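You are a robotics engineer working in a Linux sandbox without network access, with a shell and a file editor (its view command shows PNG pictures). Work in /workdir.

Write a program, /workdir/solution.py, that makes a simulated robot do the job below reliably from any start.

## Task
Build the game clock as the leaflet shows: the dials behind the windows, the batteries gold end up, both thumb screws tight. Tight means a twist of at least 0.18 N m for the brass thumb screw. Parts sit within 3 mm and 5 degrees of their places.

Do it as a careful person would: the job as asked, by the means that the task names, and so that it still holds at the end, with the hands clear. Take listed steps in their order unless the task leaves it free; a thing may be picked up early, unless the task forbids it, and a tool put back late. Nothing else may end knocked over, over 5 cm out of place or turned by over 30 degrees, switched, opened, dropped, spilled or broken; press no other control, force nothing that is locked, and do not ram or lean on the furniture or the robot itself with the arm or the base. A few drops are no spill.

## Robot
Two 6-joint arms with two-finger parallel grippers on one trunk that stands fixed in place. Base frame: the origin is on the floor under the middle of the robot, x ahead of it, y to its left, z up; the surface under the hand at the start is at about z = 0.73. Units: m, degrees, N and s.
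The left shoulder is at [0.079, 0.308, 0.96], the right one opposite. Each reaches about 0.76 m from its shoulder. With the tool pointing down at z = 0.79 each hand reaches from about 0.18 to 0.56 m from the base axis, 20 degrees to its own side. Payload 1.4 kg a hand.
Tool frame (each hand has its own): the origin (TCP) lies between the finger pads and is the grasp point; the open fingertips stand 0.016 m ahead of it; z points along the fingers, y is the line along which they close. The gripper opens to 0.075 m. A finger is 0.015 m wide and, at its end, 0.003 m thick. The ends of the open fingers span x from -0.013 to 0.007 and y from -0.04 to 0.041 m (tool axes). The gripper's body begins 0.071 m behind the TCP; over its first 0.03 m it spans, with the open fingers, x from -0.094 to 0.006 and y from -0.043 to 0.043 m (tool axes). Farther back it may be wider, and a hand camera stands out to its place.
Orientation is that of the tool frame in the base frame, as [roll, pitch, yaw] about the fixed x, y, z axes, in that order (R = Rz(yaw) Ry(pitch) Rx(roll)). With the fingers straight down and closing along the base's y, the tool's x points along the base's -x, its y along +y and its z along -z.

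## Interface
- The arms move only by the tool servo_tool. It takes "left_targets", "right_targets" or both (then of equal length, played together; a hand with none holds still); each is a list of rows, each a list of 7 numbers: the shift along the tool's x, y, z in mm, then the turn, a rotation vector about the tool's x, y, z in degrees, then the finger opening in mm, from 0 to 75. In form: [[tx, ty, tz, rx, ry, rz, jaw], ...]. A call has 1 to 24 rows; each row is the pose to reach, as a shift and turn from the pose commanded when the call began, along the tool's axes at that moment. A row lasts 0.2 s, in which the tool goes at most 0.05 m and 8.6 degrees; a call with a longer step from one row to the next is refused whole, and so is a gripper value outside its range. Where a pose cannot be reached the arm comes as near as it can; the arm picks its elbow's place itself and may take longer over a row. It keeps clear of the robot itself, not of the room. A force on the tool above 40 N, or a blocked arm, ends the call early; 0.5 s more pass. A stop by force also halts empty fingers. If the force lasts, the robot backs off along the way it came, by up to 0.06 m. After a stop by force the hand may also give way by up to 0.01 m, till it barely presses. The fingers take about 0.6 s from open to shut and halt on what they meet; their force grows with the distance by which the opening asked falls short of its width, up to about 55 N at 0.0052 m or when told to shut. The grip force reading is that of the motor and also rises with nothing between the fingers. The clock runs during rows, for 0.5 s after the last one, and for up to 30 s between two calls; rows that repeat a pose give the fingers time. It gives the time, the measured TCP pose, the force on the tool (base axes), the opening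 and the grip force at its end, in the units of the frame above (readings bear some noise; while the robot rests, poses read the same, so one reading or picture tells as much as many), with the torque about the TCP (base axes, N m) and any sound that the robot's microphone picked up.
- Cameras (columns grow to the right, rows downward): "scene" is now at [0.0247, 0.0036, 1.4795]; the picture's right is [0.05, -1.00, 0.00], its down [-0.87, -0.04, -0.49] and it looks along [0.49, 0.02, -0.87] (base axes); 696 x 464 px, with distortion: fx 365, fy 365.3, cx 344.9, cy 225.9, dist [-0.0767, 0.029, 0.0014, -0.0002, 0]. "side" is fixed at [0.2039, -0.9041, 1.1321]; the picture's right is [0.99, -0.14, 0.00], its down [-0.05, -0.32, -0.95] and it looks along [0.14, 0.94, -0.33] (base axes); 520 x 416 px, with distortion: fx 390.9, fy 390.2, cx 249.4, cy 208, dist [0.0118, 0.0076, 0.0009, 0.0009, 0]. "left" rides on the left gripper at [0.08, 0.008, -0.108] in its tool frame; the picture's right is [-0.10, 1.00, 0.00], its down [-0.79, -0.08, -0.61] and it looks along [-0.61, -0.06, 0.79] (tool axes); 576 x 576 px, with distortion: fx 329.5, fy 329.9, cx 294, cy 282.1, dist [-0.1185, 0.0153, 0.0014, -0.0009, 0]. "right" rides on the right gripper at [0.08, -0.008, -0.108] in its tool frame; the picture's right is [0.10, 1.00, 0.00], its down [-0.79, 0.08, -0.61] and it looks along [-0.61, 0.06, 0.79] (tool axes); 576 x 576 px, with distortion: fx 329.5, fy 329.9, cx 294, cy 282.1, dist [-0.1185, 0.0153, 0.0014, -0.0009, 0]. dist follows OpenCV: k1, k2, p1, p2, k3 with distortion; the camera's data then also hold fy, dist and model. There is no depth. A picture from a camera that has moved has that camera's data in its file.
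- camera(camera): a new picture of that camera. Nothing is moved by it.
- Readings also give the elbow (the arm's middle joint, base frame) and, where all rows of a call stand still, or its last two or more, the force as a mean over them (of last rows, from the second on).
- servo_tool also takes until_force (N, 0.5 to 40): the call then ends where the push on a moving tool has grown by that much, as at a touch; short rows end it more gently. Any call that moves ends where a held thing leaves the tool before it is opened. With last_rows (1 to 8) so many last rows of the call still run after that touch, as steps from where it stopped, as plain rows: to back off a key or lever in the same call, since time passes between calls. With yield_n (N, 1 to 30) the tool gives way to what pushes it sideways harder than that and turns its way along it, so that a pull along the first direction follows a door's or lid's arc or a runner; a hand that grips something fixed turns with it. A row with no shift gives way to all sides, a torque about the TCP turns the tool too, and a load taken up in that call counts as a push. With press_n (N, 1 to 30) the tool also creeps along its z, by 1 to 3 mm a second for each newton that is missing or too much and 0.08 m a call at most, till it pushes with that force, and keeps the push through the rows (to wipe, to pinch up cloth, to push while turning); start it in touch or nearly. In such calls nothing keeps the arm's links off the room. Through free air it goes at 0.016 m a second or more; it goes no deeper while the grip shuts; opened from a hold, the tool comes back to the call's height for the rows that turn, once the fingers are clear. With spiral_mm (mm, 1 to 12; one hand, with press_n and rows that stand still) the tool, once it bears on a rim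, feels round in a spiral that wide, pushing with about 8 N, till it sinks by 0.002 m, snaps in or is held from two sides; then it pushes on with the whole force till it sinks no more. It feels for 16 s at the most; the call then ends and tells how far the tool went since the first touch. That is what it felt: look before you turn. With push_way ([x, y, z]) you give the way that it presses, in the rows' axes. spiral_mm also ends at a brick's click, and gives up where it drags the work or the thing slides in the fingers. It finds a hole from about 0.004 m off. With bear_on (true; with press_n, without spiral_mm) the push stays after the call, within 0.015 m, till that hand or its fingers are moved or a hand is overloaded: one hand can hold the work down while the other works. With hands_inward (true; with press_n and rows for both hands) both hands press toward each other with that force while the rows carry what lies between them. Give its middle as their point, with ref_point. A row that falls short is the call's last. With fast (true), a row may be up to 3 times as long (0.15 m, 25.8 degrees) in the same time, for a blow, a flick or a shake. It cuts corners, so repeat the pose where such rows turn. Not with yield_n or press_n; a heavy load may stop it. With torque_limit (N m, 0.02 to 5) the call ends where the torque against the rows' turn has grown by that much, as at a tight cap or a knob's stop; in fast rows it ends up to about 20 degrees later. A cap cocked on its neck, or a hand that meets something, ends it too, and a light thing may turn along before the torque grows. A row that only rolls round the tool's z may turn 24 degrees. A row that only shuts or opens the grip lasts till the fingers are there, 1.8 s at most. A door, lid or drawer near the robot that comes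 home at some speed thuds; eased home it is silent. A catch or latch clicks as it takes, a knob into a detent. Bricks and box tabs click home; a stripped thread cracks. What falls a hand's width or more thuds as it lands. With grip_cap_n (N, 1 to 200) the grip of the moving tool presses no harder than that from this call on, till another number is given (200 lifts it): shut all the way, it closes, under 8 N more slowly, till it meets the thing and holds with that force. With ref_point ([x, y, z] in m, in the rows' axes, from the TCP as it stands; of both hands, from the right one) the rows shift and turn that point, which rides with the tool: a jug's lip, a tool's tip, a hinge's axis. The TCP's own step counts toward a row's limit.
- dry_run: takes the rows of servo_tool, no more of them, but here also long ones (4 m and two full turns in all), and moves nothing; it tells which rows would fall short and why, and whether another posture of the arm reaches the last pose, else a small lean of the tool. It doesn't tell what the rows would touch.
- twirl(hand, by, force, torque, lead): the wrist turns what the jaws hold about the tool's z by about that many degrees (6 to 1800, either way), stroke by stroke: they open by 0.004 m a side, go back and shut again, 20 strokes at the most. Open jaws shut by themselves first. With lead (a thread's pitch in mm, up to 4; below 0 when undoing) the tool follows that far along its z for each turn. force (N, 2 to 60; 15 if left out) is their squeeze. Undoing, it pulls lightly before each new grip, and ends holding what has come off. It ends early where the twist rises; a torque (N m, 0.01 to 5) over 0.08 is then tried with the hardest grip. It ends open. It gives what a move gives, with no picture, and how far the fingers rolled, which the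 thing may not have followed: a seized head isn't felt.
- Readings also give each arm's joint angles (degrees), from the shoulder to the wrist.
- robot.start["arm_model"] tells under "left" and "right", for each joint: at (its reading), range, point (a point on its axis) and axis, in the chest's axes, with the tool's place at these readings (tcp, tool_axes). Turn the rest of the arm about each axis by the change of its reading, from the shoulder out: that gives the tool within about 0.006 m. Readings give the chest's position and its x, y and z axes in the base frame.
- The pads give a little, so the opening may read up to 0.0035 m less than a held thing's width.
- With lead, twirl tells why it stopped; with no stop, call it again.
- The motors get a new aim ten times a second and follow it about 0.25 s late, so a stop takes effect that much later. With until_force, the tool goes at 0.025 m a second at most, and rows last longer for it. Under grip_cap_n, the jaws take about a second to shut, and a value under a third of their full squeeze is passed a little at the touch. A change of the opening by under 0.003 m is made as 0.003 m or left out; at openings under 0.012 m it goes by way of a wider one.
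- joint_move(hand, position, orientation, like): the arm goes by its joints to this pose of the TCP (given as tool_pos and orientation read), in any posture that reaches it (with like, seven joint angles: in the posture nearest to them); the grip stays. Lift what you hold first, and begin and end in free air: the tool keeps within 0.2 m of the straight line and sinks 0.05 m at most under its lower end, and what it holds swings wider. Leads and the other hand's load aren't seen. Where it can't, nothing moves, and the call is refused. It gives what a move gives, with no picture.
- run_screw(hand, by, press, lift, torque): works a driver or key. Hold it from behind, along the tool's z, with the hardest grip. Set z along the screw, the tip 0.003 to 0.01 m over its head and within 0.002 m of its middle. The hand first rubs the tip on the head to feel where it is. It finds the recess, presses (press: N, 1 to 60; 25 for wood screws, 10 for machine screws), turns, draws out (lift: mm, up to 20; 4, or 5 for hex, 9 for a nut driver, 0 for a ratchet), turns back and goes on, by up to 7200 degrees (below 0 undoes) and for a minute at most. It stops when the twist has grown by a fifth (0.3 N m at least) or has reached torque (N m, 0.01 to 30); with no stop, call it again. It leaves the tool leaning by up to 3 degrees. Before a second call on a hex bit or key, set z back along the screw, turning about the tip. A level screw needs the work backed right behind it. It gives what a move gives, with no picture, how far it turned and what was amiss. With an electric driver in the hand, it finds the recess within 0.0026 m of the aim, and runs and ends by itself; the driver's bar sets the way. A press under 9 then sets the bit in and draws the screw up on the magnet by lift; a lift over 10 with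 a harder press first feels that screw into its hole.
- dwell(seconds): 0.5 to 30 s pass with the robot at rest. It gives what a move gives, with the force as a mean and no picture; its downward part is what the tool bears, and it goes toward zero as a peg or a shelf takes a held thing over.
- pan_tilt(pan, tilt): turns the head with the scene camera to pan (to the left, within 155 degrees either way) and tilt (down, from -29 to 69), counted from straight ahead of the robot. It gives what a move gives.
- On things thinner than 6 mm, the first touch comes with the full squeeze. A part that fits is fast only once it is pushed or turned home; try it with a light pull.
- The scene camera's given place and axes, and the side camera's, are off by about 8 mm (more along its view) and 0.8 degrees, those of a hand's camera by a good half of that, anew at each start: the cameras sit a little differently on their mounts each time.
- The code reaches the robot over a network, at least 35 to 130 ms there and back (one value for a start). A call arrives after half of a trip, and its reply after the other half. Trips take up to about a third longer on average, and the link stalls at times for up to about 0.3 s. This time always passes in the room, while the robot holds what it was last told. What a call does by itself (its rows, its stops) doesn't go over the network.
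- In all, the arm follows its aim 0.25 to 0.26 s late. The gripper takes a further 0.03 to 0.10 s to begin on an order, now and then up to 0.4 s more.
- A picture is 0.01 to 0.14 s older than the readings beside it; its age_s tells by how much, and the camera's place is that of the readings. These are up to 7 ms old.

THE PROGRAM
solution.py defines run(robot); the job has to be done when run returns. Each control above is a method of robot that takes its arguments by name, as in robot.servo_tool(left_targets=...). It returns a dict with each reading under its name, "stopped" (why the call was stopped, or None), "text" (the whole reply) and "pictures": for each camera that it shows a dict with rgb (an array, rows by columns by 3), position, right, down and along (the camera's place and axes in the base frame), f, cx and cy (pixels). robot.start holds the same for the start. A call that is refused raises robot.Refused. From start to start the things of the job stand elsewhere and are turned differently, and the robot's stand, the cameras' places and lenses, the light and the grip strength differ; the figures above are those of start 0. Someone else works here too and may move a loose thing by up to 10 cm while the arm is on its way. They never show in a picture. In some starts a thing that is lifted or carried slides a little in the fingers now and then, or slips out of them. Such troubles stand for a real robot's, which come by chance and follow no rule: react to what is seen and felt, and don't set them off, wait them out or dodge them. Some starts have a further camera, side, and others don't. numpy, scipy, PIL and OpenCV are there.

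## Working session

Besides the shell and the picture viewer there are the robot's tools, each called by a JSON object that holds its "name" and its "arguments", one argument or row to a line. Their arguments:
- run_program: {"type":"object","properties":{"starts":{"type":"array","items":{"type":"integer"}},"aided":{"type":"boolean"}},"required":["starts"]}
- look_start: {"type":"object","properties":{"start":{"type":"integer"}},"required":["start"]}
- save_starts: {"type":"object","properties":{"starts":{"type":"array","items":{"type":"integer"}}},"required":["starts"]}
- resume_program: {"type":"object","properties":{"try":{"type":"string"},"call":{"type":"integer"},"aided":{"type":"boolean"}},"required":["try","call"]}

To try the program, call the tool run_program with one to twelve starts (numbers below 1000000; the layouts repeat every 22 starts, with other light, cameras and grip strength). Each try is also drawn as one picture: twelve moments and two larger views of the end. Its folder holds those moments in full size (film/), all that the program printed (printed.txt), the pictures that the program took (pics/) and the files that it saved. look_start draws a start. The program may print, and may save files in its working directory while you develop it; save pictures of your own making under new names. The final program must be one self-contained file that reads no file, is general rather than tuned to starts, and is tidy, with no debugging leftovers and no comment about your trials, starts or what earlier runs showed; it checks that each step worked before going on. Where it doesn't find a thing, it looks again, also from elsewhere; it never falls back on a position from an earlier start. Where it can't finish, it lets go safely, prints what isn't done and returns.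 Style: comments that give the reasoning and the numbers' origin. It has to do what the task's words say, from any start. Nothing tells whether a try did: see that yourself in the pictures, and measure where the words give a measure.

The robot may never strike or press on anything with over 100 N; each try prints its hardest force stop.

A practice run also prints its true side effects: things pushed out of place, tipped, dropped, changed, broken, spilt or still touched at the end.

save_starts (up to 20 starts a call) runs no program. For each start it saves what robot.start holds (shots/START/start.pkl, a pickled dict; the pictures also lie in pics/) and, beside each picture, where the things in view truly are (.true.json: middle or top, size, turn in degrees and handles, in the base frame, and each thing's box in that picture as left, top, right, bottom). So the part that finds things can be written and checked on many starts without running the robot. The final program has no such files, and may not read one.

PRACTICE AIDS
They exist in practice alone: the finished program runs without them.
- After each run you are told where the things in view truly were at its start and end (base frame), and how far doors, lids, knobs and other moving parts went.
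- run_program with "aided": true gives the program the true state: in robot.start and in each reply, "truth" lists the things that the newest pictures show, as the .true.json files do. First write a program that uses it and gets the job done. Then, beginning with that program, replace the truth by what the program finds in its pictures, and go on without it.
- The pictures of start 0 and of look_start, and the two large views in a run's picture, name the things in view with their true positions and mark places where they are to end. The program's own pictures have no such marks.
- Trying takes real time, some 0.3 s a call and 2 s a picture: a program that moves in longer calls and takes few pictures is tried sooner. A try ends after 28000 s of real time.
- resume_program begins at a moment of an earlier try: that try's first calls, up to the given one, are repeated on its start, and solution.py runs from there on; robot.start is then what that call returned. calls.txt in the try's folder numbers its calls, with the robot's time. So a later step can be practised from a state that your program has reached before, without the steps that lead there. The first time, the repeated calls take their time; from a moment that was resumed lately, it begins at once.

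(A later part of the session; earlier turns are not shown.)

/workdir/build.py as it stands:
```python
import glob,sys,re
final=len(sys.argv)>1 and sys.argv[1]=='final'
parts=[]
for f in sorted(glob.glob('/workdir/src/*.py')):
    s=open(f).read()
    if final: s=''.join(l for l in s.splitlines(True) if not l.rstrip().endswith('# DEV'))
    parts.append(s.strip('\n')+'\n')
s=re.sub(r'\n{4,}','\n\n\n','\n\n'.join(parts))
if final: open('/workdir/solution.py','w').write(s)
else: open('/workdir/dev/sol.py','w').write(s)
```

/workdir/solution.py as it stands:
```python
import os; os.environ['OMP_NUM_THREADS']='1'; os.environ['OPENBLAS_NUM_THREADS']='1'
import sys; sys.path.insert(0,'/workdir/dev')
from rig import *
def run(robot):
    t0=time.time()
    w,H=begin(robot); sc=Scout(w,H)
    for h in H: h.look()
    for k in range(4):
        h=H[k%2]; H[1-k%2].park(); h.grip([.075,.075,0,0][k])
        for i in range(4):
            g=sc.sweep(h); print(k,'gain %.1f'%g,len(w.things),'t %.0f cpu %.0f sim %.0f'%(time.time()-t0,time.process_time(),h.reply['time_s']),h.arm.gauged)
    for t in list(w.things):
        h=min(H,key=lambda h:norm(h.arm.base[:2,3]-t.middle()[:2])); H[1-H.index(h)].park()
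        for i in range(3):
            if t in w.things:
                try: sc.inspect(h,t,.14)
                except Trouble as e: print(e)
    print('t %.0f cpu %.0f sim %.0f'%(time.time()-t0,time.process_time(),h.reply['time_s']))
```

```bash
cd /workdir; cat src/50_world.py src/55_ground.py
```

```text
# ---------------------------------------------------------------------------------- world

class Thing:
    """A part or a holder. Its pose counts from its parent: the base, an arm's tool or a thing."""

    def __init__(self, kind, slot, local):
        self.kind, self.shape, self.slots = kind, SHAPES[kind], slice(slot, slot + 6)
        self.local, self.parent = local, None
        self.belief = 1  # grows with each sighting, falls when it is missed in plain view
        self.facing = 0  # evidence that it is not turned end for end
        self.seen = -1  # the number of the last picture that showed it
        self.hidden = False  # the last picture could not tell

    def pose(self):
        if self.parent is None:
            return self.local
        return (self.parent.tool() if isinstance(self.parent, Arm) else self.parent.pose()) @ self.local

    def root(self):
        """The arm that carries it, by itself or on something else; None if it stands."""
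        return self.parent.root() if isinstance(self.parent, Thing) else self.parent

    def middle(self):
        return apply(self.pose(), self.shape.middle)


class World:
    """All that is known: a Kalman filter over the arms' errors and the things' poses."""
    ROOM = 40  # things, with some to spare for false ones

    def __init__(self, start):
        self.arms = [Arm("left", 0, start), Arm("right", 36, start)]
        self.things, self.pictures = [], 0
        self.P = np.diag(np.r_[Arm.DOUBT, Arm.DOUBT, np.zeros(6 * self.ROOM)] ** 2)
        self.ground, self.rng = Ground(self.arms), np.random.default_rng(0)

    # -- the filter

    def sway(self, owner, camera=False):
        """The motion of a tool, a camera or a thing, in base axes, for each error."""
        M = np.zeros((6, len(self.P)))
        if isinstance(owner, Arm):
            M[:, owner.slots] = owner.sway(camera)
        elif owner is not None:
            M = self.sway(owner.parent)
            M[:, owner.slots] += adjoint(owner.pose())
        return M

    def update(self, H, matrix, vector):
        """Takes in information (matrix, vector) on the motion H @ errors."""
        PH = self.P @ H.T
        gain = PH @ np.linalg.inv(np.eye(len(H)) + matrix @ H @ PH)
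        change = gain @ vector
        self.P -= gain @ matrix @ PH.T
        self.P = (self.P + self.P.T) / 2
        for arm in self.arms:
            arm.errors += change[arm.slots].reshape(6, 6)
        for thing in self.things:
            thing.local = thing.local @ nudge(change[thing.slots])

    def moved(self, arm, travel):
        """Forgets an arm's drift after so much joint travel; it holds for about 30 degrees."""
        keep = np.exp(-travel / (30 * DEG))
        drift = np.arange(18, 24) + arm.slots.start
        arm.errors[3] *= keep
        self.P[drift] *= keep
        self.P[:, drift] *= keep
        self.P[drift, drift] += (1 - keep ** 2) * Arm.DOUBT[18:24] ** 2

    def unsettle(self, thing, covariance, axes=np.eye(3)):
        """Adds doubt about a thing's pose: a motion about its middle, along these base axes."""
        A = adjoint(inv(thing.pose()) @ pose(axes, thing.middle()))
        self.P[thing.slots, thing.slots] += A @ covariance @ A.T

    def attach(self, thing, parent):
        """Gives a thing a new parent where it is, and carries the errors over."""
        T = thing.pose()
        H = adjoint(inv(T)) @ (self.sway(thing) - self.sway(parent))
        self.P[thing.slots] = H @ self.P
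        self.P[:, thing.slots] = self.P @ H.T
        thing.parent, thing.local = parent, np.eye(4)
        thing.local = inv(thing.pose()) @ T

    def reset(self, thing, T, covariance, parent=None):
        """Starts a thing's estimate anew at pose T."""
        thing.parent, thing.local = parent, np.eye(4)
        thing.local = inv(thing.pose()) @ T
        self.P[thing.slots] = self.P[:, thing.slots] = 0
        self.unsettle(thing, covariance)

    def add(self, kind, T, covariance, parent=None):
        used = {thing.slots.start for thing in self.things}
        thing = Thing(kind, min(set(range(72, len(self.P), 6)) - used), T)
        self.things.append(thing)
        self.reset(thing, T, covariance, parent)
        return thing

    def forget(self, thing):
        for child in self.children(thing):
            self.forget(child)
        self.things.remove(thing)

    def children(self, parent):
        return [thing for thing in self.things if thing.parent is parent]

    def named(self, *kinds):
        return sorted((t for t in self.things if t.kind in kinds), key=lambda t: -t.belief)

    def obstacles(self, *without):
        """(shape, pose) of everything that is not in a hand."""
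        return [(t.shape, t.pose()) for t in self.things if t.root() not in without + tuple(self.arms)
                and t not in without and t.parent not in without]

    # -- pictures

    def scene(self, arm, without=None):
        """What can hide something from an arm's camera, in that camera's axes."""
        back = inv(arm.camera())
        return [(t.shape, back @ t.pose()) for t in self.things if t is not without and t.kind != "pane"]

    def other_arm(self, arm):
        """The pixels that the other arm covers in this arm's picture."""
        other = next(a for a in self.arms if a is not arm)
        frames, hand = other.frames(), hand_spheres(other.width)
        centres, radii = arm_spheres(frames)
        seen = apply(inv(arm.camera()), np.vstack([apply(frames[-1], hand[:, :3]), centres]))
        mask, pixels = np.zeros(arm.lens.size[::-1], np.uint8), arm.lens.project(seen)
        sizes = (np.r_[hand[:, 3], radii] + 3 * MM) * arm.lens.f[0] / np.maximum(seen[:, 2], 0.02)
        for pixel, size in zip(pixels[seen[:, 2] > 0.02], sizes[seen[:, 2] > 0.02]):
            cv2.circle(mask, pixel.round().astype(int).tolist(), int(size) + 1, 1, -1)
        return mask > 0

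    def gauge(self, arm, view):
        """Finds the camera's place on its mount from the fingertips, when table is behind them."""
        T = inv(arm.eye())
        if sum(abs(width - arm.width) < 0.02 for width in arm.gauged) >= 2 or self.children(arm):
            return
        pixels = arm.lens.project(apply(T, arm.finger_marks(T)[0]))
        behind = lookup(view.colours, pixels[:, None] + grid((-20, 0, 20), (-25, -10)))
        if np.mean(behind == COLOURS.index("table")) < 0.65 or \
                np.mean(np.isin(behind, (COLOURS.index("table"), COLOURS.index("dark")))) < 0.97:
            return
        H = adjoint(inv(arm.tool())) @ (self.sway(arm) - self.sway(arm, True))
        found = view.align(arm.finger_marks, T, H @ self.P @ H.T + spread(0.05, 0.02), self.rng)
        if found and found[3] > 0.8:
            self.update(H, *found[1:3])
            arm.gauged.append(arm.width)

    def sight(self, arm, view, thing, near=None):
        """Fits a thing to a picture. True if it is found, False if it is missed in plain view,
        None if the picture can't tell. near (mm) bounds the search across the line of sight."""
        T, others = inv(arm.camera()) @ thing.pose(), self.scene(arm, thing)
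        H = adjoint(inv(thing.pose())) @ (self.sway(thing) - self.sway(arm, True))
        prior = H @ self.P @ H.T + spread(0.05, 0.02)
        if near:
            sideways = (adjoint(inv(pose(swing(Z, apply(T, thing.shape.middle)),
                                         apply(T, thing.shape.middle))) @ T))[:2] / (near * MM)
            prior = np.linalg.inv(np.linalg.inv(prior) + sideways.T @ sideways)
        found = view.align(lambda at: view.marks(thing.shape, at, others), T, prior, self.rng)
        if found is None:
            return None
        motion, matrix, vector, support = found
        agree, share = view.check(thing.shape, T @ nudge(motion), others)
        surprise = motion @ np.linalg.solve(prior, motion)
        self.note(arm, view, thing, T @ nudge(motion), support, agree, share, surprise, near)  # DEV
        if thing.kind == "pane":
            good = support > 0.45
        else:
            good = support > 0.55 and agree > 0.3 and share > (0.55 if near else 0.15)
        if not good or surprise > 30:
            return False if share > 0.6 else None
        self.update(H, matrix, vector)
        thing.seen = self.pictures
        return True

    def turn_over(self, arm, view, thing):
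        """The case fits its outline either way round; its windows and wells tell which is right."""
        T, others = inv(arm.camera()) @ thing.pose(), self.scene(arm, thing)
        flip = pose(about(Z, np.pi))
        as_is, flipped = (view.check(thing.shape, T @ F, others) for F in (np.eye(4), flip))
        thing.facing += (as_is[0] - flipped[0]) * as_is[1]
        if thing.facing < 0:
            A = adjoint(flip)
            thing.local, thing.facing = thing.local @ flip, -thing.facing
            self.P[thing.slots] = A @ self.P[thing.slots]
            self.P[:, thing.slots] = self.P[:, thing.slots] @ A.T

    def slack(self, kind, T):
        """The doubt about a new thing's pose. One that touches another may lean or stand on it."""
        points = apply(T, SHAPES[kind].body)
        touches = SHAPES[kind].radius < 0.07 and any(
            t.shape.distance(apply(inv(t.pose()), points)).min() < 5 * MM
            for t in self.things if t.kind != kind and t.shape.radius > 0.05)
        tilt = 12 if touches else 2 if kind == "screw" else 0.3 if kind in ROUND else 0.1
        return spread((30, 30, 6 if touches else 0.15), (tilt, tilt, 10))

    def unexplained(self, arm, view, margin=3):
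        """A picture's labels without the things that are known to be there."""
        labels = view.labels.copy()
        for thing in self.things:
            if thing.kind != "pane" and (thing.seen == self.pictures or thing.parent or thing.hidden):
                labels[view.outline(thing.shape, inv(arm.camera()) @ thing.pose(), margin)] = UNSEEN
        return labels

    def discover(self, arm, view, colour):
        """Tries the kinds that this colour stands for on each blob that nothing explains."""
        labels = self.unexplained(arm, view)
        count, blobs, boxes, _ = cv2.connectedComponentsWithStats(
            cv2.morphologyEx((labels == COLOURS.index(colour)).astype(np.uint8), cv2.MORPH_OPEN, np.ones((2, 2))))
        for i in 1 + np.argsort(-boxes[1:count, 4])[:8]:
            left, top, width, height, area = boxes[i]
            window = np.s_[max(top - 6, 0):top + height + 6, max(left - 6, 0):left + width + 6]
            inside = (blobs[window] == i).astype(np.uint8)
            rim = labels[window][cv2.dilate(inside, np.ones((11, 11))) > cv2.dilate(inside, np.ones((5, 5)))]
            # Things stand on the table; pictures of them on the leaflet have white all round.
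            ground = np.isin(rim, [COLOURS.index(c) for c in ("table", "dark")[:1 + (colour == "red")]])
            blob = np.argwhere(inside)[:, ::-1] + (window[1].start, window[0].start)
            way = arm.camera()[:3, :3] @ arm.lens.rays(blob.mean(0))[0]
            depth = (TABLE + 0.03 - arm.camera()[2, 3]) / min(way[2], -1e-3)
            size = area * (depth / arm.lens.f[0]) ** 2
            if area < 14 or ground.mean() < 0.2 or depth * norm(way) > 0.75 or \
                    not SIZES[colour][0] < size / MM ** 2 < SIZES[colour][1]:
                continue
            guesses = [(*view.guess(kind, rest, blob, labels, arm.camera(), self.rng), kind, n)
                       for kind in SIGNS[colour] for n, rest in enumerate(RESTING[kind])]
            # The usual way of lying is tried first, unless another fits clearly better.
            guesses.sort(key=lambda guess: -guess[0] * (0.8 if guess[3] else 1))
            for score, T, kind, _ in guesses[:2]:
                if score > 0.35 * area and self.admit(arm, view, kind, T):
                    break

    def admit(self, arm, view, kind, T):
        """Takes in a guess if its edges bear it out: as a known thing nearby, or as a new one."""
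        if len(self.things) > self.ROOM - 2:
            self.forget(min(self.children(None), key=lambda t: t.belief))
        middle = apply(T, SHAPES[kind].middle)
        inner = apply(T, SHAPES[kind].skin - SHAPES[kind].normal * 3 * MM)
        if any(np.mean(t.shape.distance(apply(inv(t.pose()), inner)) < 0) > 0.1
               for t in self.things if t.seen == self.pictures):
            return False
        rivals = [t for t in self.children(None) if t.seen < self.pictures and
                  any(t.kind in kinds and kind in kinds for kinds in SIGNS.values()) and
                  norm(t.middle() - middle) < 0.02 + 0.3 * t.shape.radius]
        thing = self.add(kind, T, self.slack(kind, T))
        self.things = [t for t in self.things if t not in rivals]
        found = self.sight(arm, view, thing, near=3 + 30 * thing.shape.radius)
        self.things += rivals
        if not found:
            self.forget(thing)
            return False
        for rival in rivals:
            thing.belief = max(thing.belief, rival.belief)
            self.forget(rival)
        return True

    def digest(self, arm, picture):
        """Takes in a picture of an arm's camera, made where the arm now stands."""
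        self.pictures += 1
        view = View(picture, arm.lens, arm.exposure)
        arm.exposure = view.exposure
        self.gauge(arm, view)
        view.hide(arm.mask(arm.width, 3 if arm.gauged else 18) | self.other_arm(arm))
        for thing in self.things:
            thing.hidden = False
        for thing in sorted(self.things, key=lambda t: (t.kind == "pane", -t.shape.radius)):
            found = self.sight(arm, view, thing)
            thing.hidden = found is None
            thing.belief = min(thing.belief + {True: 1, None: 0, False: -2}[found], 4)
        for colour in SIGNS:
            self.discover(arm, view, colour)
        for thing in self.named("case"):
            if thing.seen == self.pictures and not self.children(thing):
                self.turn_over(arm, view, thing)
        for thing in self.children(None):
            if thing.belief <= 0:
                self.forget(thing)
        self.ground.record(self.unexplained(arm, view, 5), arm.lens, arm.camera())
        return view

    def note(self, *a):  # DEV
        pass  # DEV
class Ground:
    """A map of the table in 1 cm cells: where its top was seen, and where something unknown."""
    CELL, CORNER, SIZE = 0.01, np.array([-0.2, -1.2]), (140, 240)

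    def __init__(self, arms):
        cells = self.CORNER + grid(*map(np.arange, self.SIZE)) * self.CELL
        self.points = np.c_[cells, np.full(len(cells), TABLE)]
        self.reach = np.min([norm(cells - arm.base[:2, 3]) for arm in arms], 0).reshape(self.SIZE)
        self.bare, self.strange = np.zeros(self.SIZE), np.zeros(self.SIZE)
        self.settle()

    def record(self, labels, lens, camera):
        """labels: a picture's, with the known things blanked."""
        seen = apply(inv(camera), self.points)
        label = np.where(norm(seen) < 0.8, lookup(labels, lens.project(seen)), UNSEEN).reshape(self.SIZE)
        self.bare += label == COLOURS.index("table")
        self.strange += (label != COLOURS.index("table")) & (label != UNSEEN)
        self.settle()

    def settle(self):
        """Works out how far each cell lies inside the table, and from what may stand tall.

        The leaflet stands behind the parts, 0.3 m high. So beyond the near half metre, the
        hand keeps to where table was seen, or to gaps in that no wider than the case's shadow.
        """
        bare = cv2.morphologyEx((self.bare > 0).astype(np.uint8), cv2.MORPH_OPEN, np.ones((2, 2)))
        top = np.zeros(self.SIZE, np.uint8)
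        if bare.any():
            cv2.fillConvexPoly(top, cv2.convexHull(cv2.findNonZero(bare)), 1)
        odd = cv2.morphologyEx(((self.strange > 0) & (self.bare == 0)).astype(np.uint8), cv2.MORPH_OPEN,
                               np.ones((3, 3)))
        wide = cv2.morphologyEx(odd, cv2.MORPH_OPEN, cv2.getStructuringElement(cv2.MORPH_ELLIPSE, (11, 11)))
        tall = (cv2.dilate(wide, np.ones((7, 7))) & odd | 1 - top) & (self.reach > 0.52)
        self.inside, self.free, self.apart = (
            cv2.distanceTransform(a, cv2.DIST_L2, 3) * self.CELL - self.CELL / 2 for a in (top, 1 - tall, 1 - odd))

    def at(self, layer, points):
        return lookup(layer, (points[..., 1::-1] - self.CORNER[::-1]) / self.CELL)
```

```bash
cd /workdir; cat src/60_motion.py src/65_looking.py dev/rig.py dev/rp.py dev/fake.py dev/layouts.py
```

```text
# ----------------------------------------------------------------------------- collisions

def hand_spheres(width):
    """The open hand as spheres (x, y, z, radius) in the tool frame; the fingers as points."""
    points = []
    for z in np.array([16, 12, 8, 4, 0, -6, -12, -20, -28, -35, -47, -59, -75]) * MM:
        far, thick = finger(z)
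        count = int((FINGER_NEAR - far) / (5 * MM if z > -0.015 else 10 * MM)) + 2
        points.append(grid(np.linspace(far, FINGER_NEAR, count),
                           np.outer((-1, 1), (width / 2, width / 2 + thick)).ravel(), [z], [0]))
    # Body, motor, and the camera on its stalk; each a few mm larger than it is.
    body = grid(np.linspace(-82, -5, 5), np.linspace(-36, 36, 5), [-85], [17])
    rest = [(-44, 0, -110, 37), (-44, 0, -140, 37), (-44, 0, -166, 42),
            (90, 0, -120, 25), (55, 0, -125, 18), (20, 0, -120, 20)]
    return np.vstack(points + [body * MM, np.array(rest) * MM])


def arm_spheres(frames):
    """Upper arm, forearm and wrist as spheres: centres (..., n, 3) and radii."""
    joints = [F[..., :3, 3] for F in frames]
    share = np.linspace(0, 1, 6)[:, None]
    links = [joints[j][..., None, :] * (1 - share) + joints[j + 1][..., None, :] * share for j in (1, 2)]
    return np.concatenate(links, -2), np.full(12, 0.048)


class Hand:
    """Moves one arm, and knows what is in its way."""
    # Friction holds each joint back by about this much; both ways are learnt as it moves.
    BAND = np.array([0.25, 0.8, 0.55, 0.5, 0.45, 0.35]) * DEG
    STIFFNESS = np.array([80, 80, 80, 30, 10, 10.0])  # N m / rad, from the sag under the case

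    def __init__(self, robot, world, arm):
        self.robot, self.world, self.arm = robot, world, arm
        self.other = next(a for a in world.arms if a is not arm)
        self.lag = np.array([-self.BAND, self.BAND])
        self.jaw, self.load = arm.width, 0.0
        self.sync()

    def held(self):
        return next(iter(self.world.children(self.arm)), None)

    # -- what is in the way

    def spheres(self, arm, q, width, bodies=()):
        frames = arm.frames(q)
        local = np.vstack([hand_spheres(width)] + [np.c_[body, np.zeros(len(body))] for body in bodies])
        centres, radii = arm_spheres(frames)
        return np.concatenate([apply(frames[-1], local[:, :3]), centres], -2), np.r_[local[:, 3], radii]

    def clearance(self, q, width=None, carried=None, scene=None, cap=0.03, alone=False):
        """The least distance from the surroundings, up to cap, at each of the postures q.

        carried: (shape, pose in the tool) of what the hand holds. scene: (shape, pose) pairs.
        alone: as if the other arm were parked.
        """
        world = self.world
        if scene is None:
            scene = world.obstacles()
        bodies = [apply(carried[1], carried[0].body)] if carried else []
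        points, radii = self.spheres(self.arm, q, self.jaw if width is None else width, bodies)
        height = points[..., 2] - TABLE - radii
        aside = np.maximum(world.ground.at(world.ground.free, points) - radii, height - 0.3)
        least = np.minimum(np.minimum(height, aside).min(-1), cap)
        for shape, T in scene:
            rows, cols = np.nonzero(norm(points - apply(T, shape.middle)) < shape.radius + radii + cap)
            local = apply(inv(T), points[rows, cols])
            near = (np.abs(local - shape.middle) - (shape.high - shape.middle)).max(-1) < radii[cols] + cap
            np.minimum.at(least, rows[near], shape.distance(local[near]) - radii[cols[near]])
        if not alone:
            theirs, sizes = self.spheres(self.other, self.other.q, self.other.width)
            # Every fifth point will do, with 15 mm to spare.
            a, b = (np.flatnonzero((r > 0) | (np.arange(len(r)) % 5 == 0)) for r in (radii, sizes))
            apart = norm(points[:, a, None] - theirs[b]) - radii[a, None] - sizes[b] - 0.015
            least = np.minimum(least, apart.min((1, 2)))
        return np.where(room(q) > 0, least, -1)

    def burden(self):
        thing = self.held()
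        return thing and (thing.shape, thing.local)

    # -- moving

    def take(self, reply):
        """Takes in the readings of a reply."""
        for arm in self.world.arms:
            before = arm.q
            arm.read(reply)
            self.world.moved(arm, norm(arm.q - before))
        self.reply = reply
        self.log("read", reply)  # DEV

    def sync(self):
        """Commands the pose that is read. Rows count from the command, which is never told."""
        self.aim, self.push = self.arm.q.copy(), np.zeros(6)
        T = chain(self.arm.base, self.aim)[-1]
        angles = Rotation.from_matrix(T[:3, :3]).as_euler("xyz", degrees=True)
        self.take(self.robot.joint_move(hand=self.arm.name, position=T[:3, 3].tolist(),
                                        orientation=angles.tolist()))

    def send(self, aims, **options):
        """Commands these joint angles in turn, a row each, as poses of the tool."""
        rows = [self.aim]
        for aim in aims:
            step = gap(*chain(self.arm.base, np.array([rows[-1], aim]))[-1])
            count = int(max(norm(step[:3]) / 0.04, norm(step[3:]) / (7.5 * DEG))) + 1
            rows += list(np.linspace(rows[-1], aim, count + 1)[1:])
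        for first in range(0, len(rows) - 1, 24):
            part = np.array(rows[first:first + 25])
            poses = chain(self.arm.base, part)[-1]
            targets = np.c_[gap(poses[0], poses[1:]) / np.repeat((MM, DEG), 3),
                            np.full(len(part) - 1, min(self.jaw / MM, 75))]
            self.aim = part[-1]
            self.take(self.robot.servo_tool(**{self.arm.name + "_targets": targets.tolist()}, **options))
            if self.reply["stopped"]:
                reason = self.reply["stopped"]
                self.sync()
                raise Trouble(f"the {self.arm.name} arm was stopped: {reason}")

    def follow(self, path, free=True):
        """Takes the motors along a path, aiming ahead by friction's lag and the load's sag.

        Returns how far the joints ended short. In free air the lags are corrected by that.
        """
        path, pushes, last = np.array(path), [], self.arm.q
        for q in path:
            self.push = np.clip(self.push + (q - last) / (0.1 * DEG), -1, 1)
            pushes.append(self.push)
            last = q
        frames = chain(self.arm.base, path)
        sag = levers(frames, frames[-1][:, :3, 3], -Z * self.load) / self.STIFFNESS
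        aims = path - sag + self.lag.mean(0) + np.array(pushes) * np.diff(self.lag, axis=0) / 2
        self.send(list(aims) + [aims[-1]])
        short = path[-1] - self.arm.q
        self.arm.side = np.where(np.abs(self.push) > 0.99, self.push, self.arm.side)
        if free:
            self.learn(short)
        self.log("follow", path[-1], self.aim, self.push, self.arm.q, self.load, free)  # DEV
        return short

    def learn(self, short, gain=0.35):
        self.lag += gain * np.clip(short, -DEG, DEG) * (np.outer((-1, 1), self.push) > 0.99)

    def grip(self, width, **options):
        """Opens or shuts the fingers; the arm keeps its aim."""
        if abs(width - self.jaw) > 0.5 * MM:
            self.jaw = width
            self.send([self.aim] * 3, **options)

    def straight(self, start, end, step=4 * MM):
        """Motor angles along a straight line of the tool, between two true poses."""
        way = gap(start, end)
        count = int(max(norm(way[:3]) / step, norm(way[3:]) / (step * 5))) + 1
        return self.arm.angles(start @ nudge(np.outer(np.arange(1, count + 1) / count, way)), self.arm.side)

    def glide(self, end, step=6 * MM, free=True):
        """Moves the tool straight to a true pose."""
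        path = self.straight(self.arm.tool(), end, step)
        if room(path).min() < 0:
            raise Trouble("a straight move is out of reach")
        return self.follow(path, free)

    def raised(self, q, lift):
        """A posture with the hand about so much higher: straight up if possible, else by
        leaning the upper arm back, which always is."""
        T = self.arm.tool(q)
        inward = unit((self.arm.base[:3, 3] - T[:3, 3]) * (1, 1, 0))
        for slant in (0, 0.5, 1):
            higher = self.arm.angles(shifted(T, lift * (Z + slant * inward)))
            if room(higher) > 2 * DEG:
                return higher
        return q - np.eye(6)[1] * lift / norm((T[:3, 3] - self.arm.base[:3, 3])[:2])

    def route(self, start, goal, carried=None, scene=None, alone=False, width=None):
        """Corner postures of a free way between two postures, or None.

        The way has to keep 25 mm clear, except near its ends, where it may begin as tight as
        the ends themselves.
        """
        ends = self.clearance(np.array([start, goal]), width, carried, scene, alone=alone)
        tips = self.arm.tool(np.array([start, goal]))[:, :3, 3]
        known = {}

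        def clear(a, b):
            if (key := a.tobytes() + b.tobytes()) not in known:
                q = np.linspace(a, b, int(np.abs(b - a).max() / (2.5 * DEG)) + 3)
                away = norm(self.arm.tool(q)[:, None, :3, 3] - tips)
                need = np.minimum((np.minimum(ends, 0.01) + 0.2 * away).min(1), 0.025) - 2 * MM
                known[key] = (self.clearance(q, width, carried, scene, alone=alone) > need).all()
            return known[key]

        lifts = (0, 0.04, 0.09, 0.14, 0.2)
        ups, downs = ([self.raised(q, lift) if lift else q for lift in lifts] for q in (start, goal))
        for i, j in sorted(np.ndindex(5, 5), key=lambda ij: sum(ij) + 0.1 * max(ij)):
            corners = [start, ups[i], downs[j], goal]
            if clear(*corners[:2]) and clear(*corners[2:]) and clear(*corners[1:3]):
                return corners[1 + (i == 0):3] + [goal] * (j > 0)
        return None

    def travel(self, goal):
        """Goes to a posture by a free way, easing into each corner."""
        corners = self.route(self.arm.q, goal, self.burden())
        if corners is None:
            raise Trouble(f"the {self.arm.name} arm finds no free way")
        path = [self.arm.q]
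        for corner in corners:
            poses = self.arm.tool(np.linspace(path[-1], corner, 9))
            steps = gap(poses[:-1], poses[1:])
            pace = 0.6 if self.load > 3 else 1
            count = int(max(norm(steps[:, :3]).sum() / 0.03, norm(steps[:, 3:]).sum() / (6 * DEG)) / pace) + 3
            ease = np.interp(np.arange(1, count + 1), np.arange(count + 1), np.r_[0, np.cumsum(
                np.minimum(np.minimum(np.arange(1, count + 1), np.arange(count, 0, -1)), 3))])
            path += list(path[-1] + np.outer(ease / ease[-1], corner - path[-1]))
        if np.abs(self.follow(path[1:])).max() > 4 * DEG:
            self.sync()
            raise Trouble(f"the {self.arm.name} arm did not get where it was sent")

    def park(self):
        """Takes the arm out of the way: drawn in, high, and turned to its own side."""
        rest = np.array([np.sign(self.arm.base[1, 3]) * 45, -5, 5, -10, 0, 0]) * DEG
        if np.abs(self.arm.q - rest).max() > 5 * DEG:
            self.travel(rest)

    def look(self):
        picture = self.robot.camera(camera=self.arm.name)["pictures"][self.arm.name]
        self.log("look", picture)  # DEV
        return self.world.digest(self.arm, picture)

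    def log(self, *a):  # DEV
        pass  # DEV
# -------------------------------------------------------------------------------- looking

class Scout:
    """Chooses where to look from, out of a pool of postures whose camera faces downward."""

    def __init__(self, world, hands):
        self.world, self.hands, self.pool = world, hands, {}
        for hand in hands:
            # Swing, shoulder, elbow, the hand's pitch, its lean and its roll.
            q = world.rng.uniform((-100, -25, -65, -70, -50, -112), (100, 85, 60, 30, 50, 112), (20000, 6)) * DEG
            q[:, 3] -= q[:, 1] + q[:, 2]
            T = hand.arm.tool(q)
            x, y, z = T[:, :3, 3].T
            self.pool[hand] = q[(room(q) > 5 * DEG) & (x > 0.15) & (z > TABLE + 0.06) & (z < TABLE + 0.42) &
                                (np.hypot(x - hand.arm.base[0, 3], y - hand.arm.base[1, 3]) > 0.18) &
                                ((T @ hand.arm.eye())[:, 2, 2] < -0.3)]
        ground = world.ground
        cells = ground.points.reshape(*ground.SIZE, 3)[::3, ::3]
        self.spots = cells[(ground.reach[::3, ::3] < 0.85) & (cells[..., 0] > 0.1)] + 0.015 * Z
        self.covered = np.zeros(len(self.spots))

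    def quality(self, hand, q, points, scene=None):
        """How well points show from postures: 1 from 0.3 m straight above, 0 if not at all."""
        arm = hand.arm
        cameras = arm.tool(q) @ arm.eye()
        seen = apply(inv(cameras), points)
        shows = ~lookup(cv2.dilate(arm.mask(hand.jaw, 15).astype(np.uint8), np.ones((41, 41))) > 0,
                        arm.lens.project(seen))
        for camera, rays, clear in zip(cameras, seen, shows) if scene else ():
            rays = rays[clear]
            depth = cast([(shape, inv(camera) @ T) for shape, T in scene], rays / rays[:, 2:])[0]
            clear[clear] = depth > rays[:, 2]
        distance = norm(seen)
        steep = np.clip((cameras[:, None, 2, 3] - points[:, 2]) / distance * 1.4, 0, 1)
        return shows * steep * 0.3 / np.maximum(distance, 0.15)

    def go(self, hand, q, scores, floor, clearance=0.025):
        """Takes a hand to the best of these postures that it can get to. Returns that one."""
        order = np.argsort(-scores)[:40]
        order = order[scores[order] > 0]
        if not len(order):
            return None
        low = hand.spheres(hand.arm, q[order], hand.jaw)
        fine = (low[0][..., 2] - low[1]).min(1) > TABLE + floor
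        fine &= hand.clearance(q[order], carried=hand.burden()) > clearance
        for i in order[fine][:4]:
            if hand.route(hand.arm.q, q[i], hand.burden()):
                hand.travel(q[i])
                return q[i]
        return None

    def sweep(self, hand, worth=1.0):
        """Takes the picture that shows the most of the table not yet seen. Returns its gain."""
        world, ground = self.world, self.world.ground
        beyond = (ground.at(ground.inside, self.spots) < 0) * np.minimum(ground.at(ground.strange, self.spots), 2)
        want = worth * 0.25 ** (self.covered + beyond)
        q = self.pool[hand][world.rng.choice(len(self.pool[hand]), 700, replace=False)]
        # Until all is known, the hand stays well above the tallest part.
        q = q[hand.arm.tool(q)[:, 2, 3] > TABLE + 0.19]
        effort = 1 + 0.1 * np.abs(q - hand.arm.q).max(1)
        q = q[np.argsort(-(np.minimum(self.quality(hand, q, self.spots), 1) ** 2 @ want) / effort)[:40]]
        tall = [(t.shape, t.pose()) for t in world.named("case", "movement")]
        gains = np.minimum(self.quality(hand, q, self.spots, tall), 1) ** 2
        if self.go(hand, q, gains @ want / (1 + 0.1 * np.abs(q - hand.arm.q).max(1)), 0.16) is None:
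            return 0
        hand.look()
        gain = np.minimum(self.quality(hand, hand.arm.q[None], self.spots, tall)[0], 1) ** 2
        self.covered += gain
        return gain @ want

    def inspect(self, hand, thing, distance=0.2, rate=None):
        """Looks at a thing from near by, from another side than the last time if possible."""
        world, arm = self.world, hand.arm
        points = apply(thing.pose(), thing.shape.skin[::len(thing.shape.skin) // 25])
        q = self.pool[hand]
        way = (arm.tool(q) @ arm.eye())[:, :3, 3] - thing.middle()
        near = np.exp(-(np.log(norm(way) / (distance + 0.6 * thing.shape.radius)) / 0.45) ** 2)
        near *= rate(unit(way)) if rate else np.clip(
            angle_between(way, arm.camera()[:3, 3] - thing.middle()) / (35 * DEG), 0.3, 1) * unit(way)[:, 2] ** 0.5
        order = np.argsort(-np.nan_to_num(near) * (self.quality(hand, q, points[::4]) > 0).mean(1) ** 3)[:40]
        others = [(t.shape, t.pose()) for t in world.things if t is not thing and t.kind != "pane"]
        share = (self.quality(hand, q[order], points, others) > 0).mean(1)
        scores = near[order] * share ** 3 * (share > 0.5) / (1 + 0.1 * np.abs(q[order] - arm.q).max(1))
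        if self.go(hand, q[order], scores, 0.03) is None:
            return False
        hand.look()
        return thing.seen == world.pictures
"""development wrapper: logs everything for replay"""
import sys,pickle,time,cv2,numpy as np,traceback
sys.path.insert(0,'/workdir/dev')
import sol
from sol import *
np.set_printoptions(precision=2,suppress=True,linewidth=200)
LOG=open('rec.pkl','wb');NP=[0]
def rec(*a): pickle.dump(a,LOG);LOG.flush()
def hlog(self,what,*a):
    if what=='read': rec('read',{k:v for k,v in a[0].items() if k!='pictures'})
    elif what=='look':
        p=dict(a[0]);p['rgb']=cv2.imencode('.png',p['rgb'])[1];rec('look',self.arm.name,p,[x.side.copy() for x in self.world.arms])
    else: rec(what,self.arm.name,*a)
Hand.log=hlog
def begin(robot):
    rec('start',robot.start)
    w=World(robot.start);H=[Hand(robot,w,a) for a in w.arms];return w,H
"""replay old-style logs through the World"""
import sys,glob,pickle,time,cv2,numpy as np
from sol import *
import sol
from layouts import layout
np.set_printoptions(precision=2,suppress=True,linewidth=200)
K={'black':'black plunger','white':'white plunger','rest':'rocker rest','stand':'pane holder'}
BANDS=np.array([.25,.8,.55,.5,.45,.35])*DEG
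def save(f,im): cv2.imwrite('/workdir/v/'+f+'.png',np.ascontiguousarray(im[...,::-1]))
def bright(rgb,ex): return np.clip((rgb/(ex*2.3))**.7*255,0,255).astype(np.uint8)
def draw(w,arm,view,rgb,s=1,box=None):
    im=cv2.resize(bright(rgb,view.exposure),None,fx=s,fy=s,interpolation=cv2.INTER_CUBIC)
    for t in w.things:
        T=inv(arm.camera())@t.pose();m=view.marks(t.shape,T,w.scene(arm,t));uv=arm.lens.project(apply(T,m[0]))
        for u,v in uv: cv2.circle(im,(int(((u+.5)*s-.5)*16),int(((v+.5)*s-.5)*16)),8,(255,0,255) if t.seen==w.pictures else (255,255,0),-1,cv2.LINE_AA,4)
        if len(uv): cv2.putText(im,t.kind,tuple((uv.mean(0)*s).astype(int)),0,.4,(255,255,255))
    if arm.gauged:
      T=inv(arm.eye())
      for u,v in arm.lens.project(apply(T,arm.finger_marks(T)[0])): cv2.circle(im,(int(((u+.5)*s-.5)*16),int(((v+.5)*s-.5)*16)),8,(0,255,0),-1,cv2.LINE_AA,4)
    return im
def labels(view): return np.array(list(PAINT.values())+[(90,0,90)],np.uint8)[view.labels]
def compare(w,s,verbose=True):
    L=layout(s);used=[];bad=[]
    for k,c,yaw,tilt in L:
        k=K.get(k,k);C=[t for t in w.named(k)]
        t=min(C,key=lambda t:norm(t.middle()-c)) if C else None
        if t is None or norm(t.middle()-c)>.03: bad.append('MISS %s %s'%(k,c[:2]));continue
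        used.append(t);T=t.pose();y=np.degrees(np.arctan2(T[1,0],T[0,0]));per=360 if k in('case','movement') else 180
        dy=0 if k in ROUND else (y-yaw+per/2)%per-per/2;dt=np.degrees(angle_between(T[:3,2],Z))-tilt;d=(t.middle()-c)*1000
        line='%s %s yaw %.1f tilt %.1f b%d'%(k,np.round(d,1),dy,dt,t.belief)
        if verbose: print('  ',line)
        elif norm(d)>5 or abs(dy)>3 or abs(dt)>5: bad.append(line)
    bad+=['FALSE %s %s b%d'%(t.kind,t.middle(),t.belief) for t in w.things if t not in used]
    return bad
def replay(run,each=None,log=False,limit=999):
    S,L=pickle.load(open(glob.glob(f'/workdir/runs/{run}*')[0]+'/log.pkl','rb'));w=World(S);n=0
    if log: w.note=lambda arm,view,t,T,*a:print('     ',t.kind,np.round(a[:4],2),a[4] and 'new')
    for name,k,r,cmd in L:
        if 'time_s' in r:
            for a in w.arms:
                q=a.q;a.read(r);w.moved(a,norm(a.q-q));a.side=np.clip(np.nan_to_num(solve(a.base,pose(cmd[a.name][1],cmd[a.name][0]))-a.q)/BANDS*2,-1,1)
        if name=='camera' and k['camera']!='scene':
            a=w.arms[k['camera']=='right'];p=r['pictures'][a.name]
            if log: print('view',n)
            v=w.digest(a,p);n+=1
            if each: each(w,a,v,p)
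            if n>=limit: break
    return w
if __name__=='__main__':
    ims=[];t0=time.time()
    w=replay('004',lambda w,a,v,p:ims.append(np.hstack([draw(w,a,v,p['rgb'])[:390],labels(v)[:390:2,::2].repeat(2,0)])),log=True,limit=6)
    print(time.time()-t0);print(compare(w,4));print(w.arms[0].errors[0]/DEG,w.arms[0].errors[5]*np.r_[[1000]*3,[57.3]*3],w.arms[0].gauged)
    save('a',np.vstack([np.hstack(ims[i:i+2]) for i in(0,2,4)]))
import pickle,numpy as np,sys,os
os.chdir('/tmp');sys.path.insert(0,'/workdir')
import solution
class R:
    def __init__(s): s.start=pickle.load(open('/workdir/shots/4/start.pkl','rb'));s.r=dict(s.start);s.T={}
    def put(s,h,T): s.T[h]=T;s.r[h+'_tool_pos']=T[:3,3];s.r[h+'_orientation']=solution.Rotation.from_matrix(T[:3,:3]).as_euler('xyz',degrees=True);return s.r
    def joint_move(s,hand,position,orientation): return s.put(hand,solution.pose(solution.Rotation.from_euler('xyz',orientation,degrees=True).as_matrix(),position))
    def servo_tool(s,**k):
        h='left' if 'left_targets' in k else 'right';r=np.array(k[h+'_targets'][-1]);return s.put(h,s.T[h]@solution.nudge(r[:6]*np.repeat((1e-3,np.pi/180),3)))
    def camera(s,camera): return s.start
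solution.run(R())
import json,numpy as np,pickle
SHORT={'wooden clock case':'case','clear dial pane':'pane','clock movement':'movement','blue battery':'battery','black clock plunger':'black','white clock plunger':'white','orange rocker bar':'rocker','wooden clock top':'top','brass thumb screw':'screw','small parts holder':'holder','rocker rest':'rest','pane holder':'stand'}
def layout(s):
    d={}
    for st in [s%22,s%22+22,s%22+44]:
        for c in ['scene','left','right','side']:
            try: t=json.load(open(f'/workdir/shots/{st}/pics/000_{c}.true.json'))
            except: continue
            for th in t['things']:
                if th['name'] not in SHORT: continue
                k=SHORT[th['name']]
                if not any(kk[0]==k and np.linalg.norm(np.subtract(kk[1],th['centre']))<0.01 for kk in d): d[(k,tuple(th['centre']))]=th
    return sorted([(k[0],np.array(k[1]),th['yaw'],th['tilt']) for k,th in d.items()],key=lambda t:t[0])
```

View /workdir/v/lay.png

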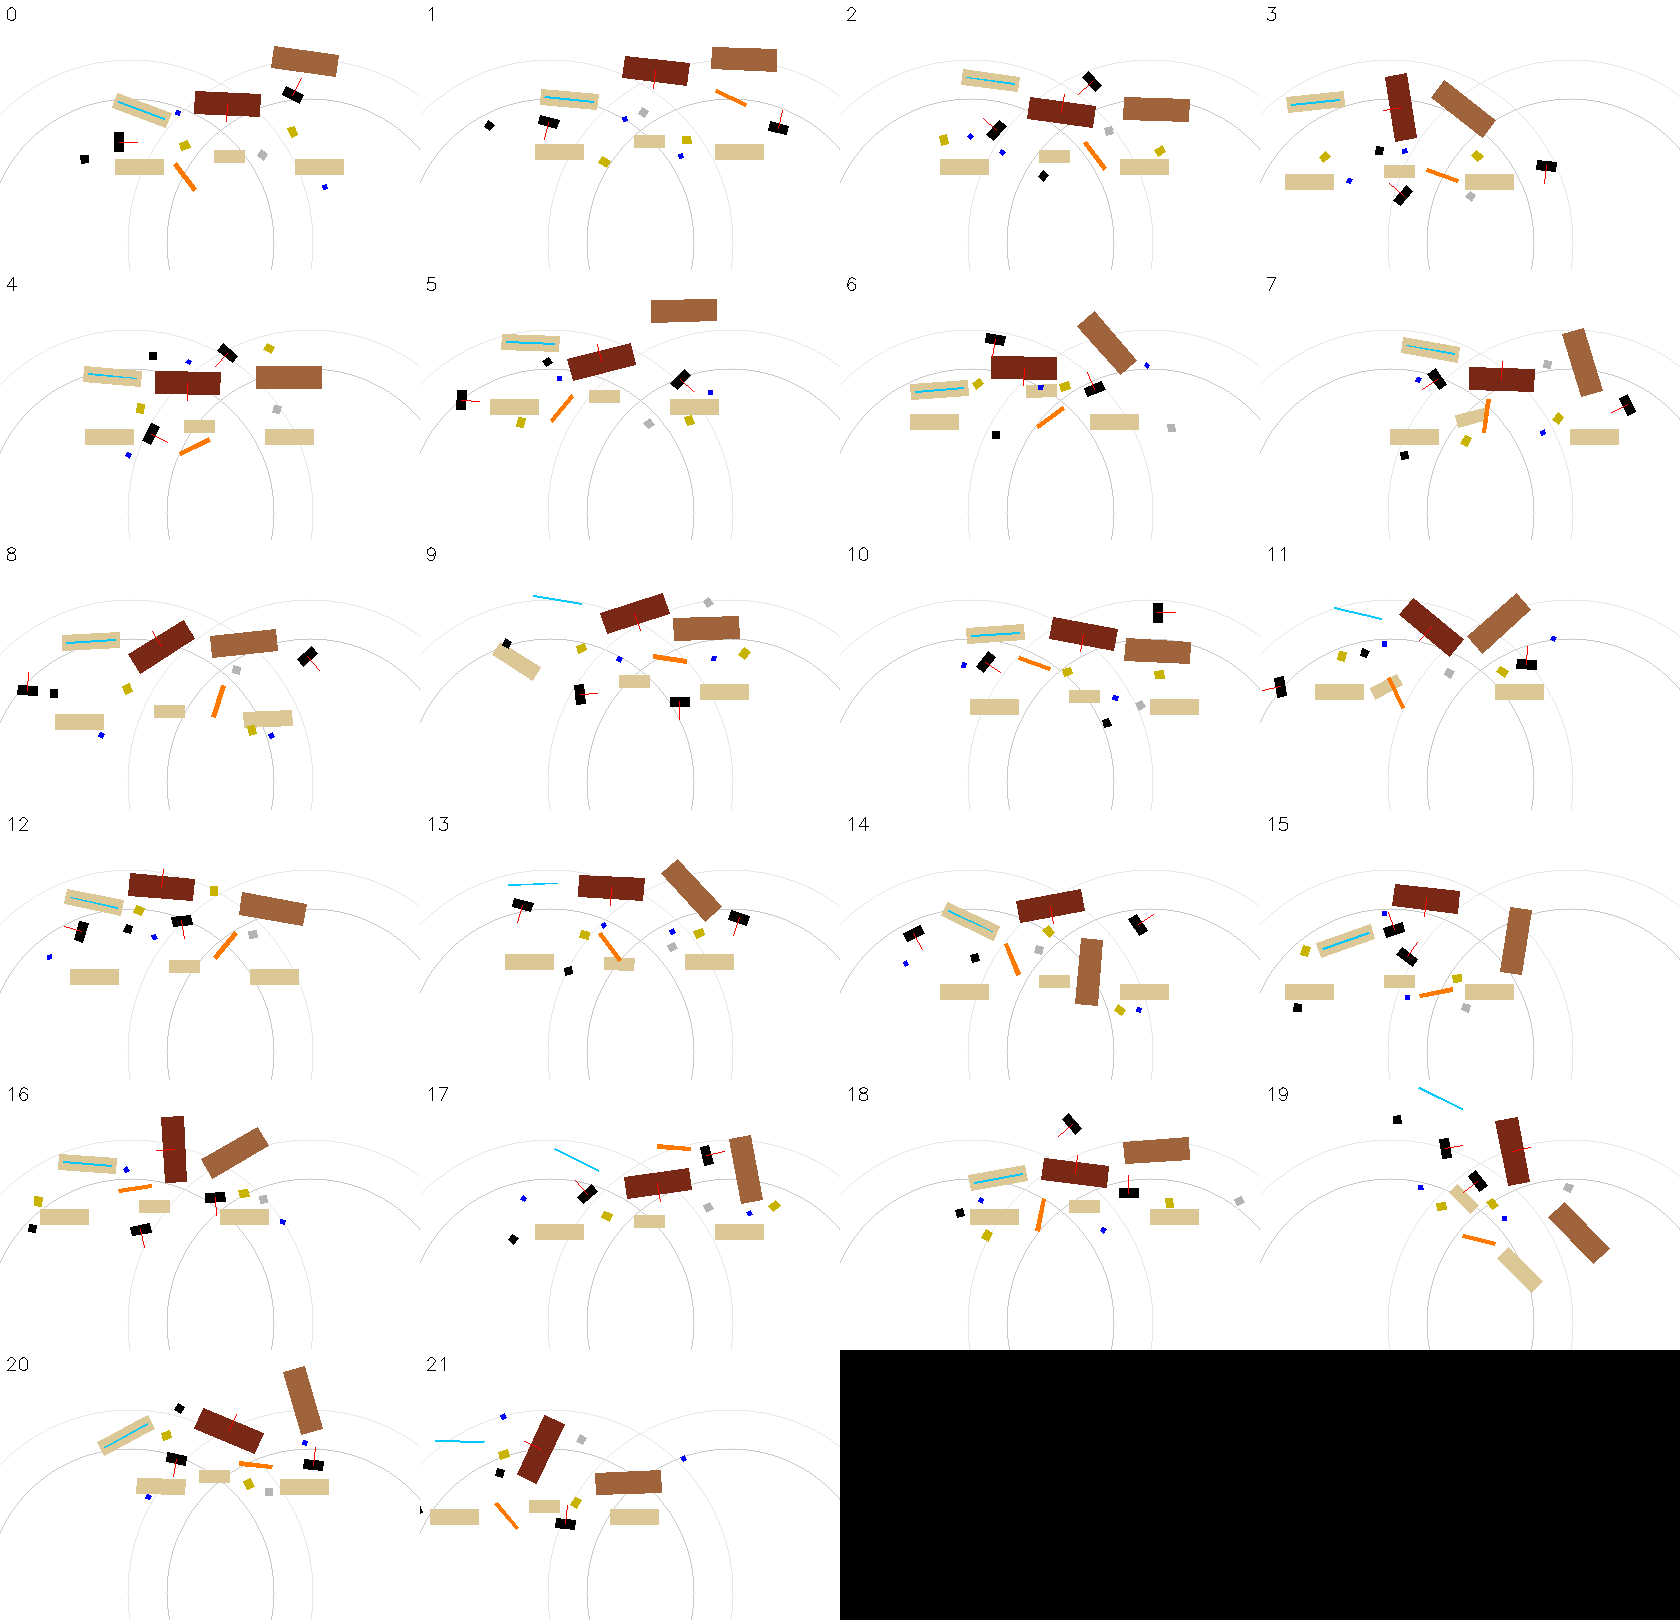

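View /workdir/start0/pics/000_scene.png

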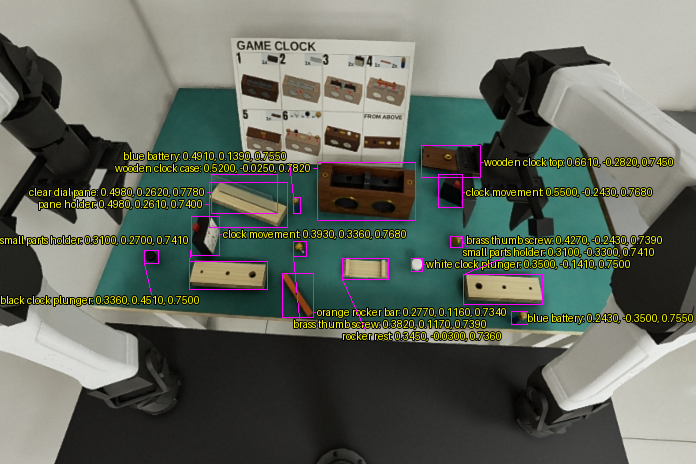

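```bash
cd /workdir; python build.py; python dev/fake.py 2>&1 | tail -3
```

```text
3 gain 44.4 23 t 13 cpu 21 sim 0 []
3 gain 39.7 24 t 14 cpu 22 sim 0 []
t 25 cpu 34 sim 0
```

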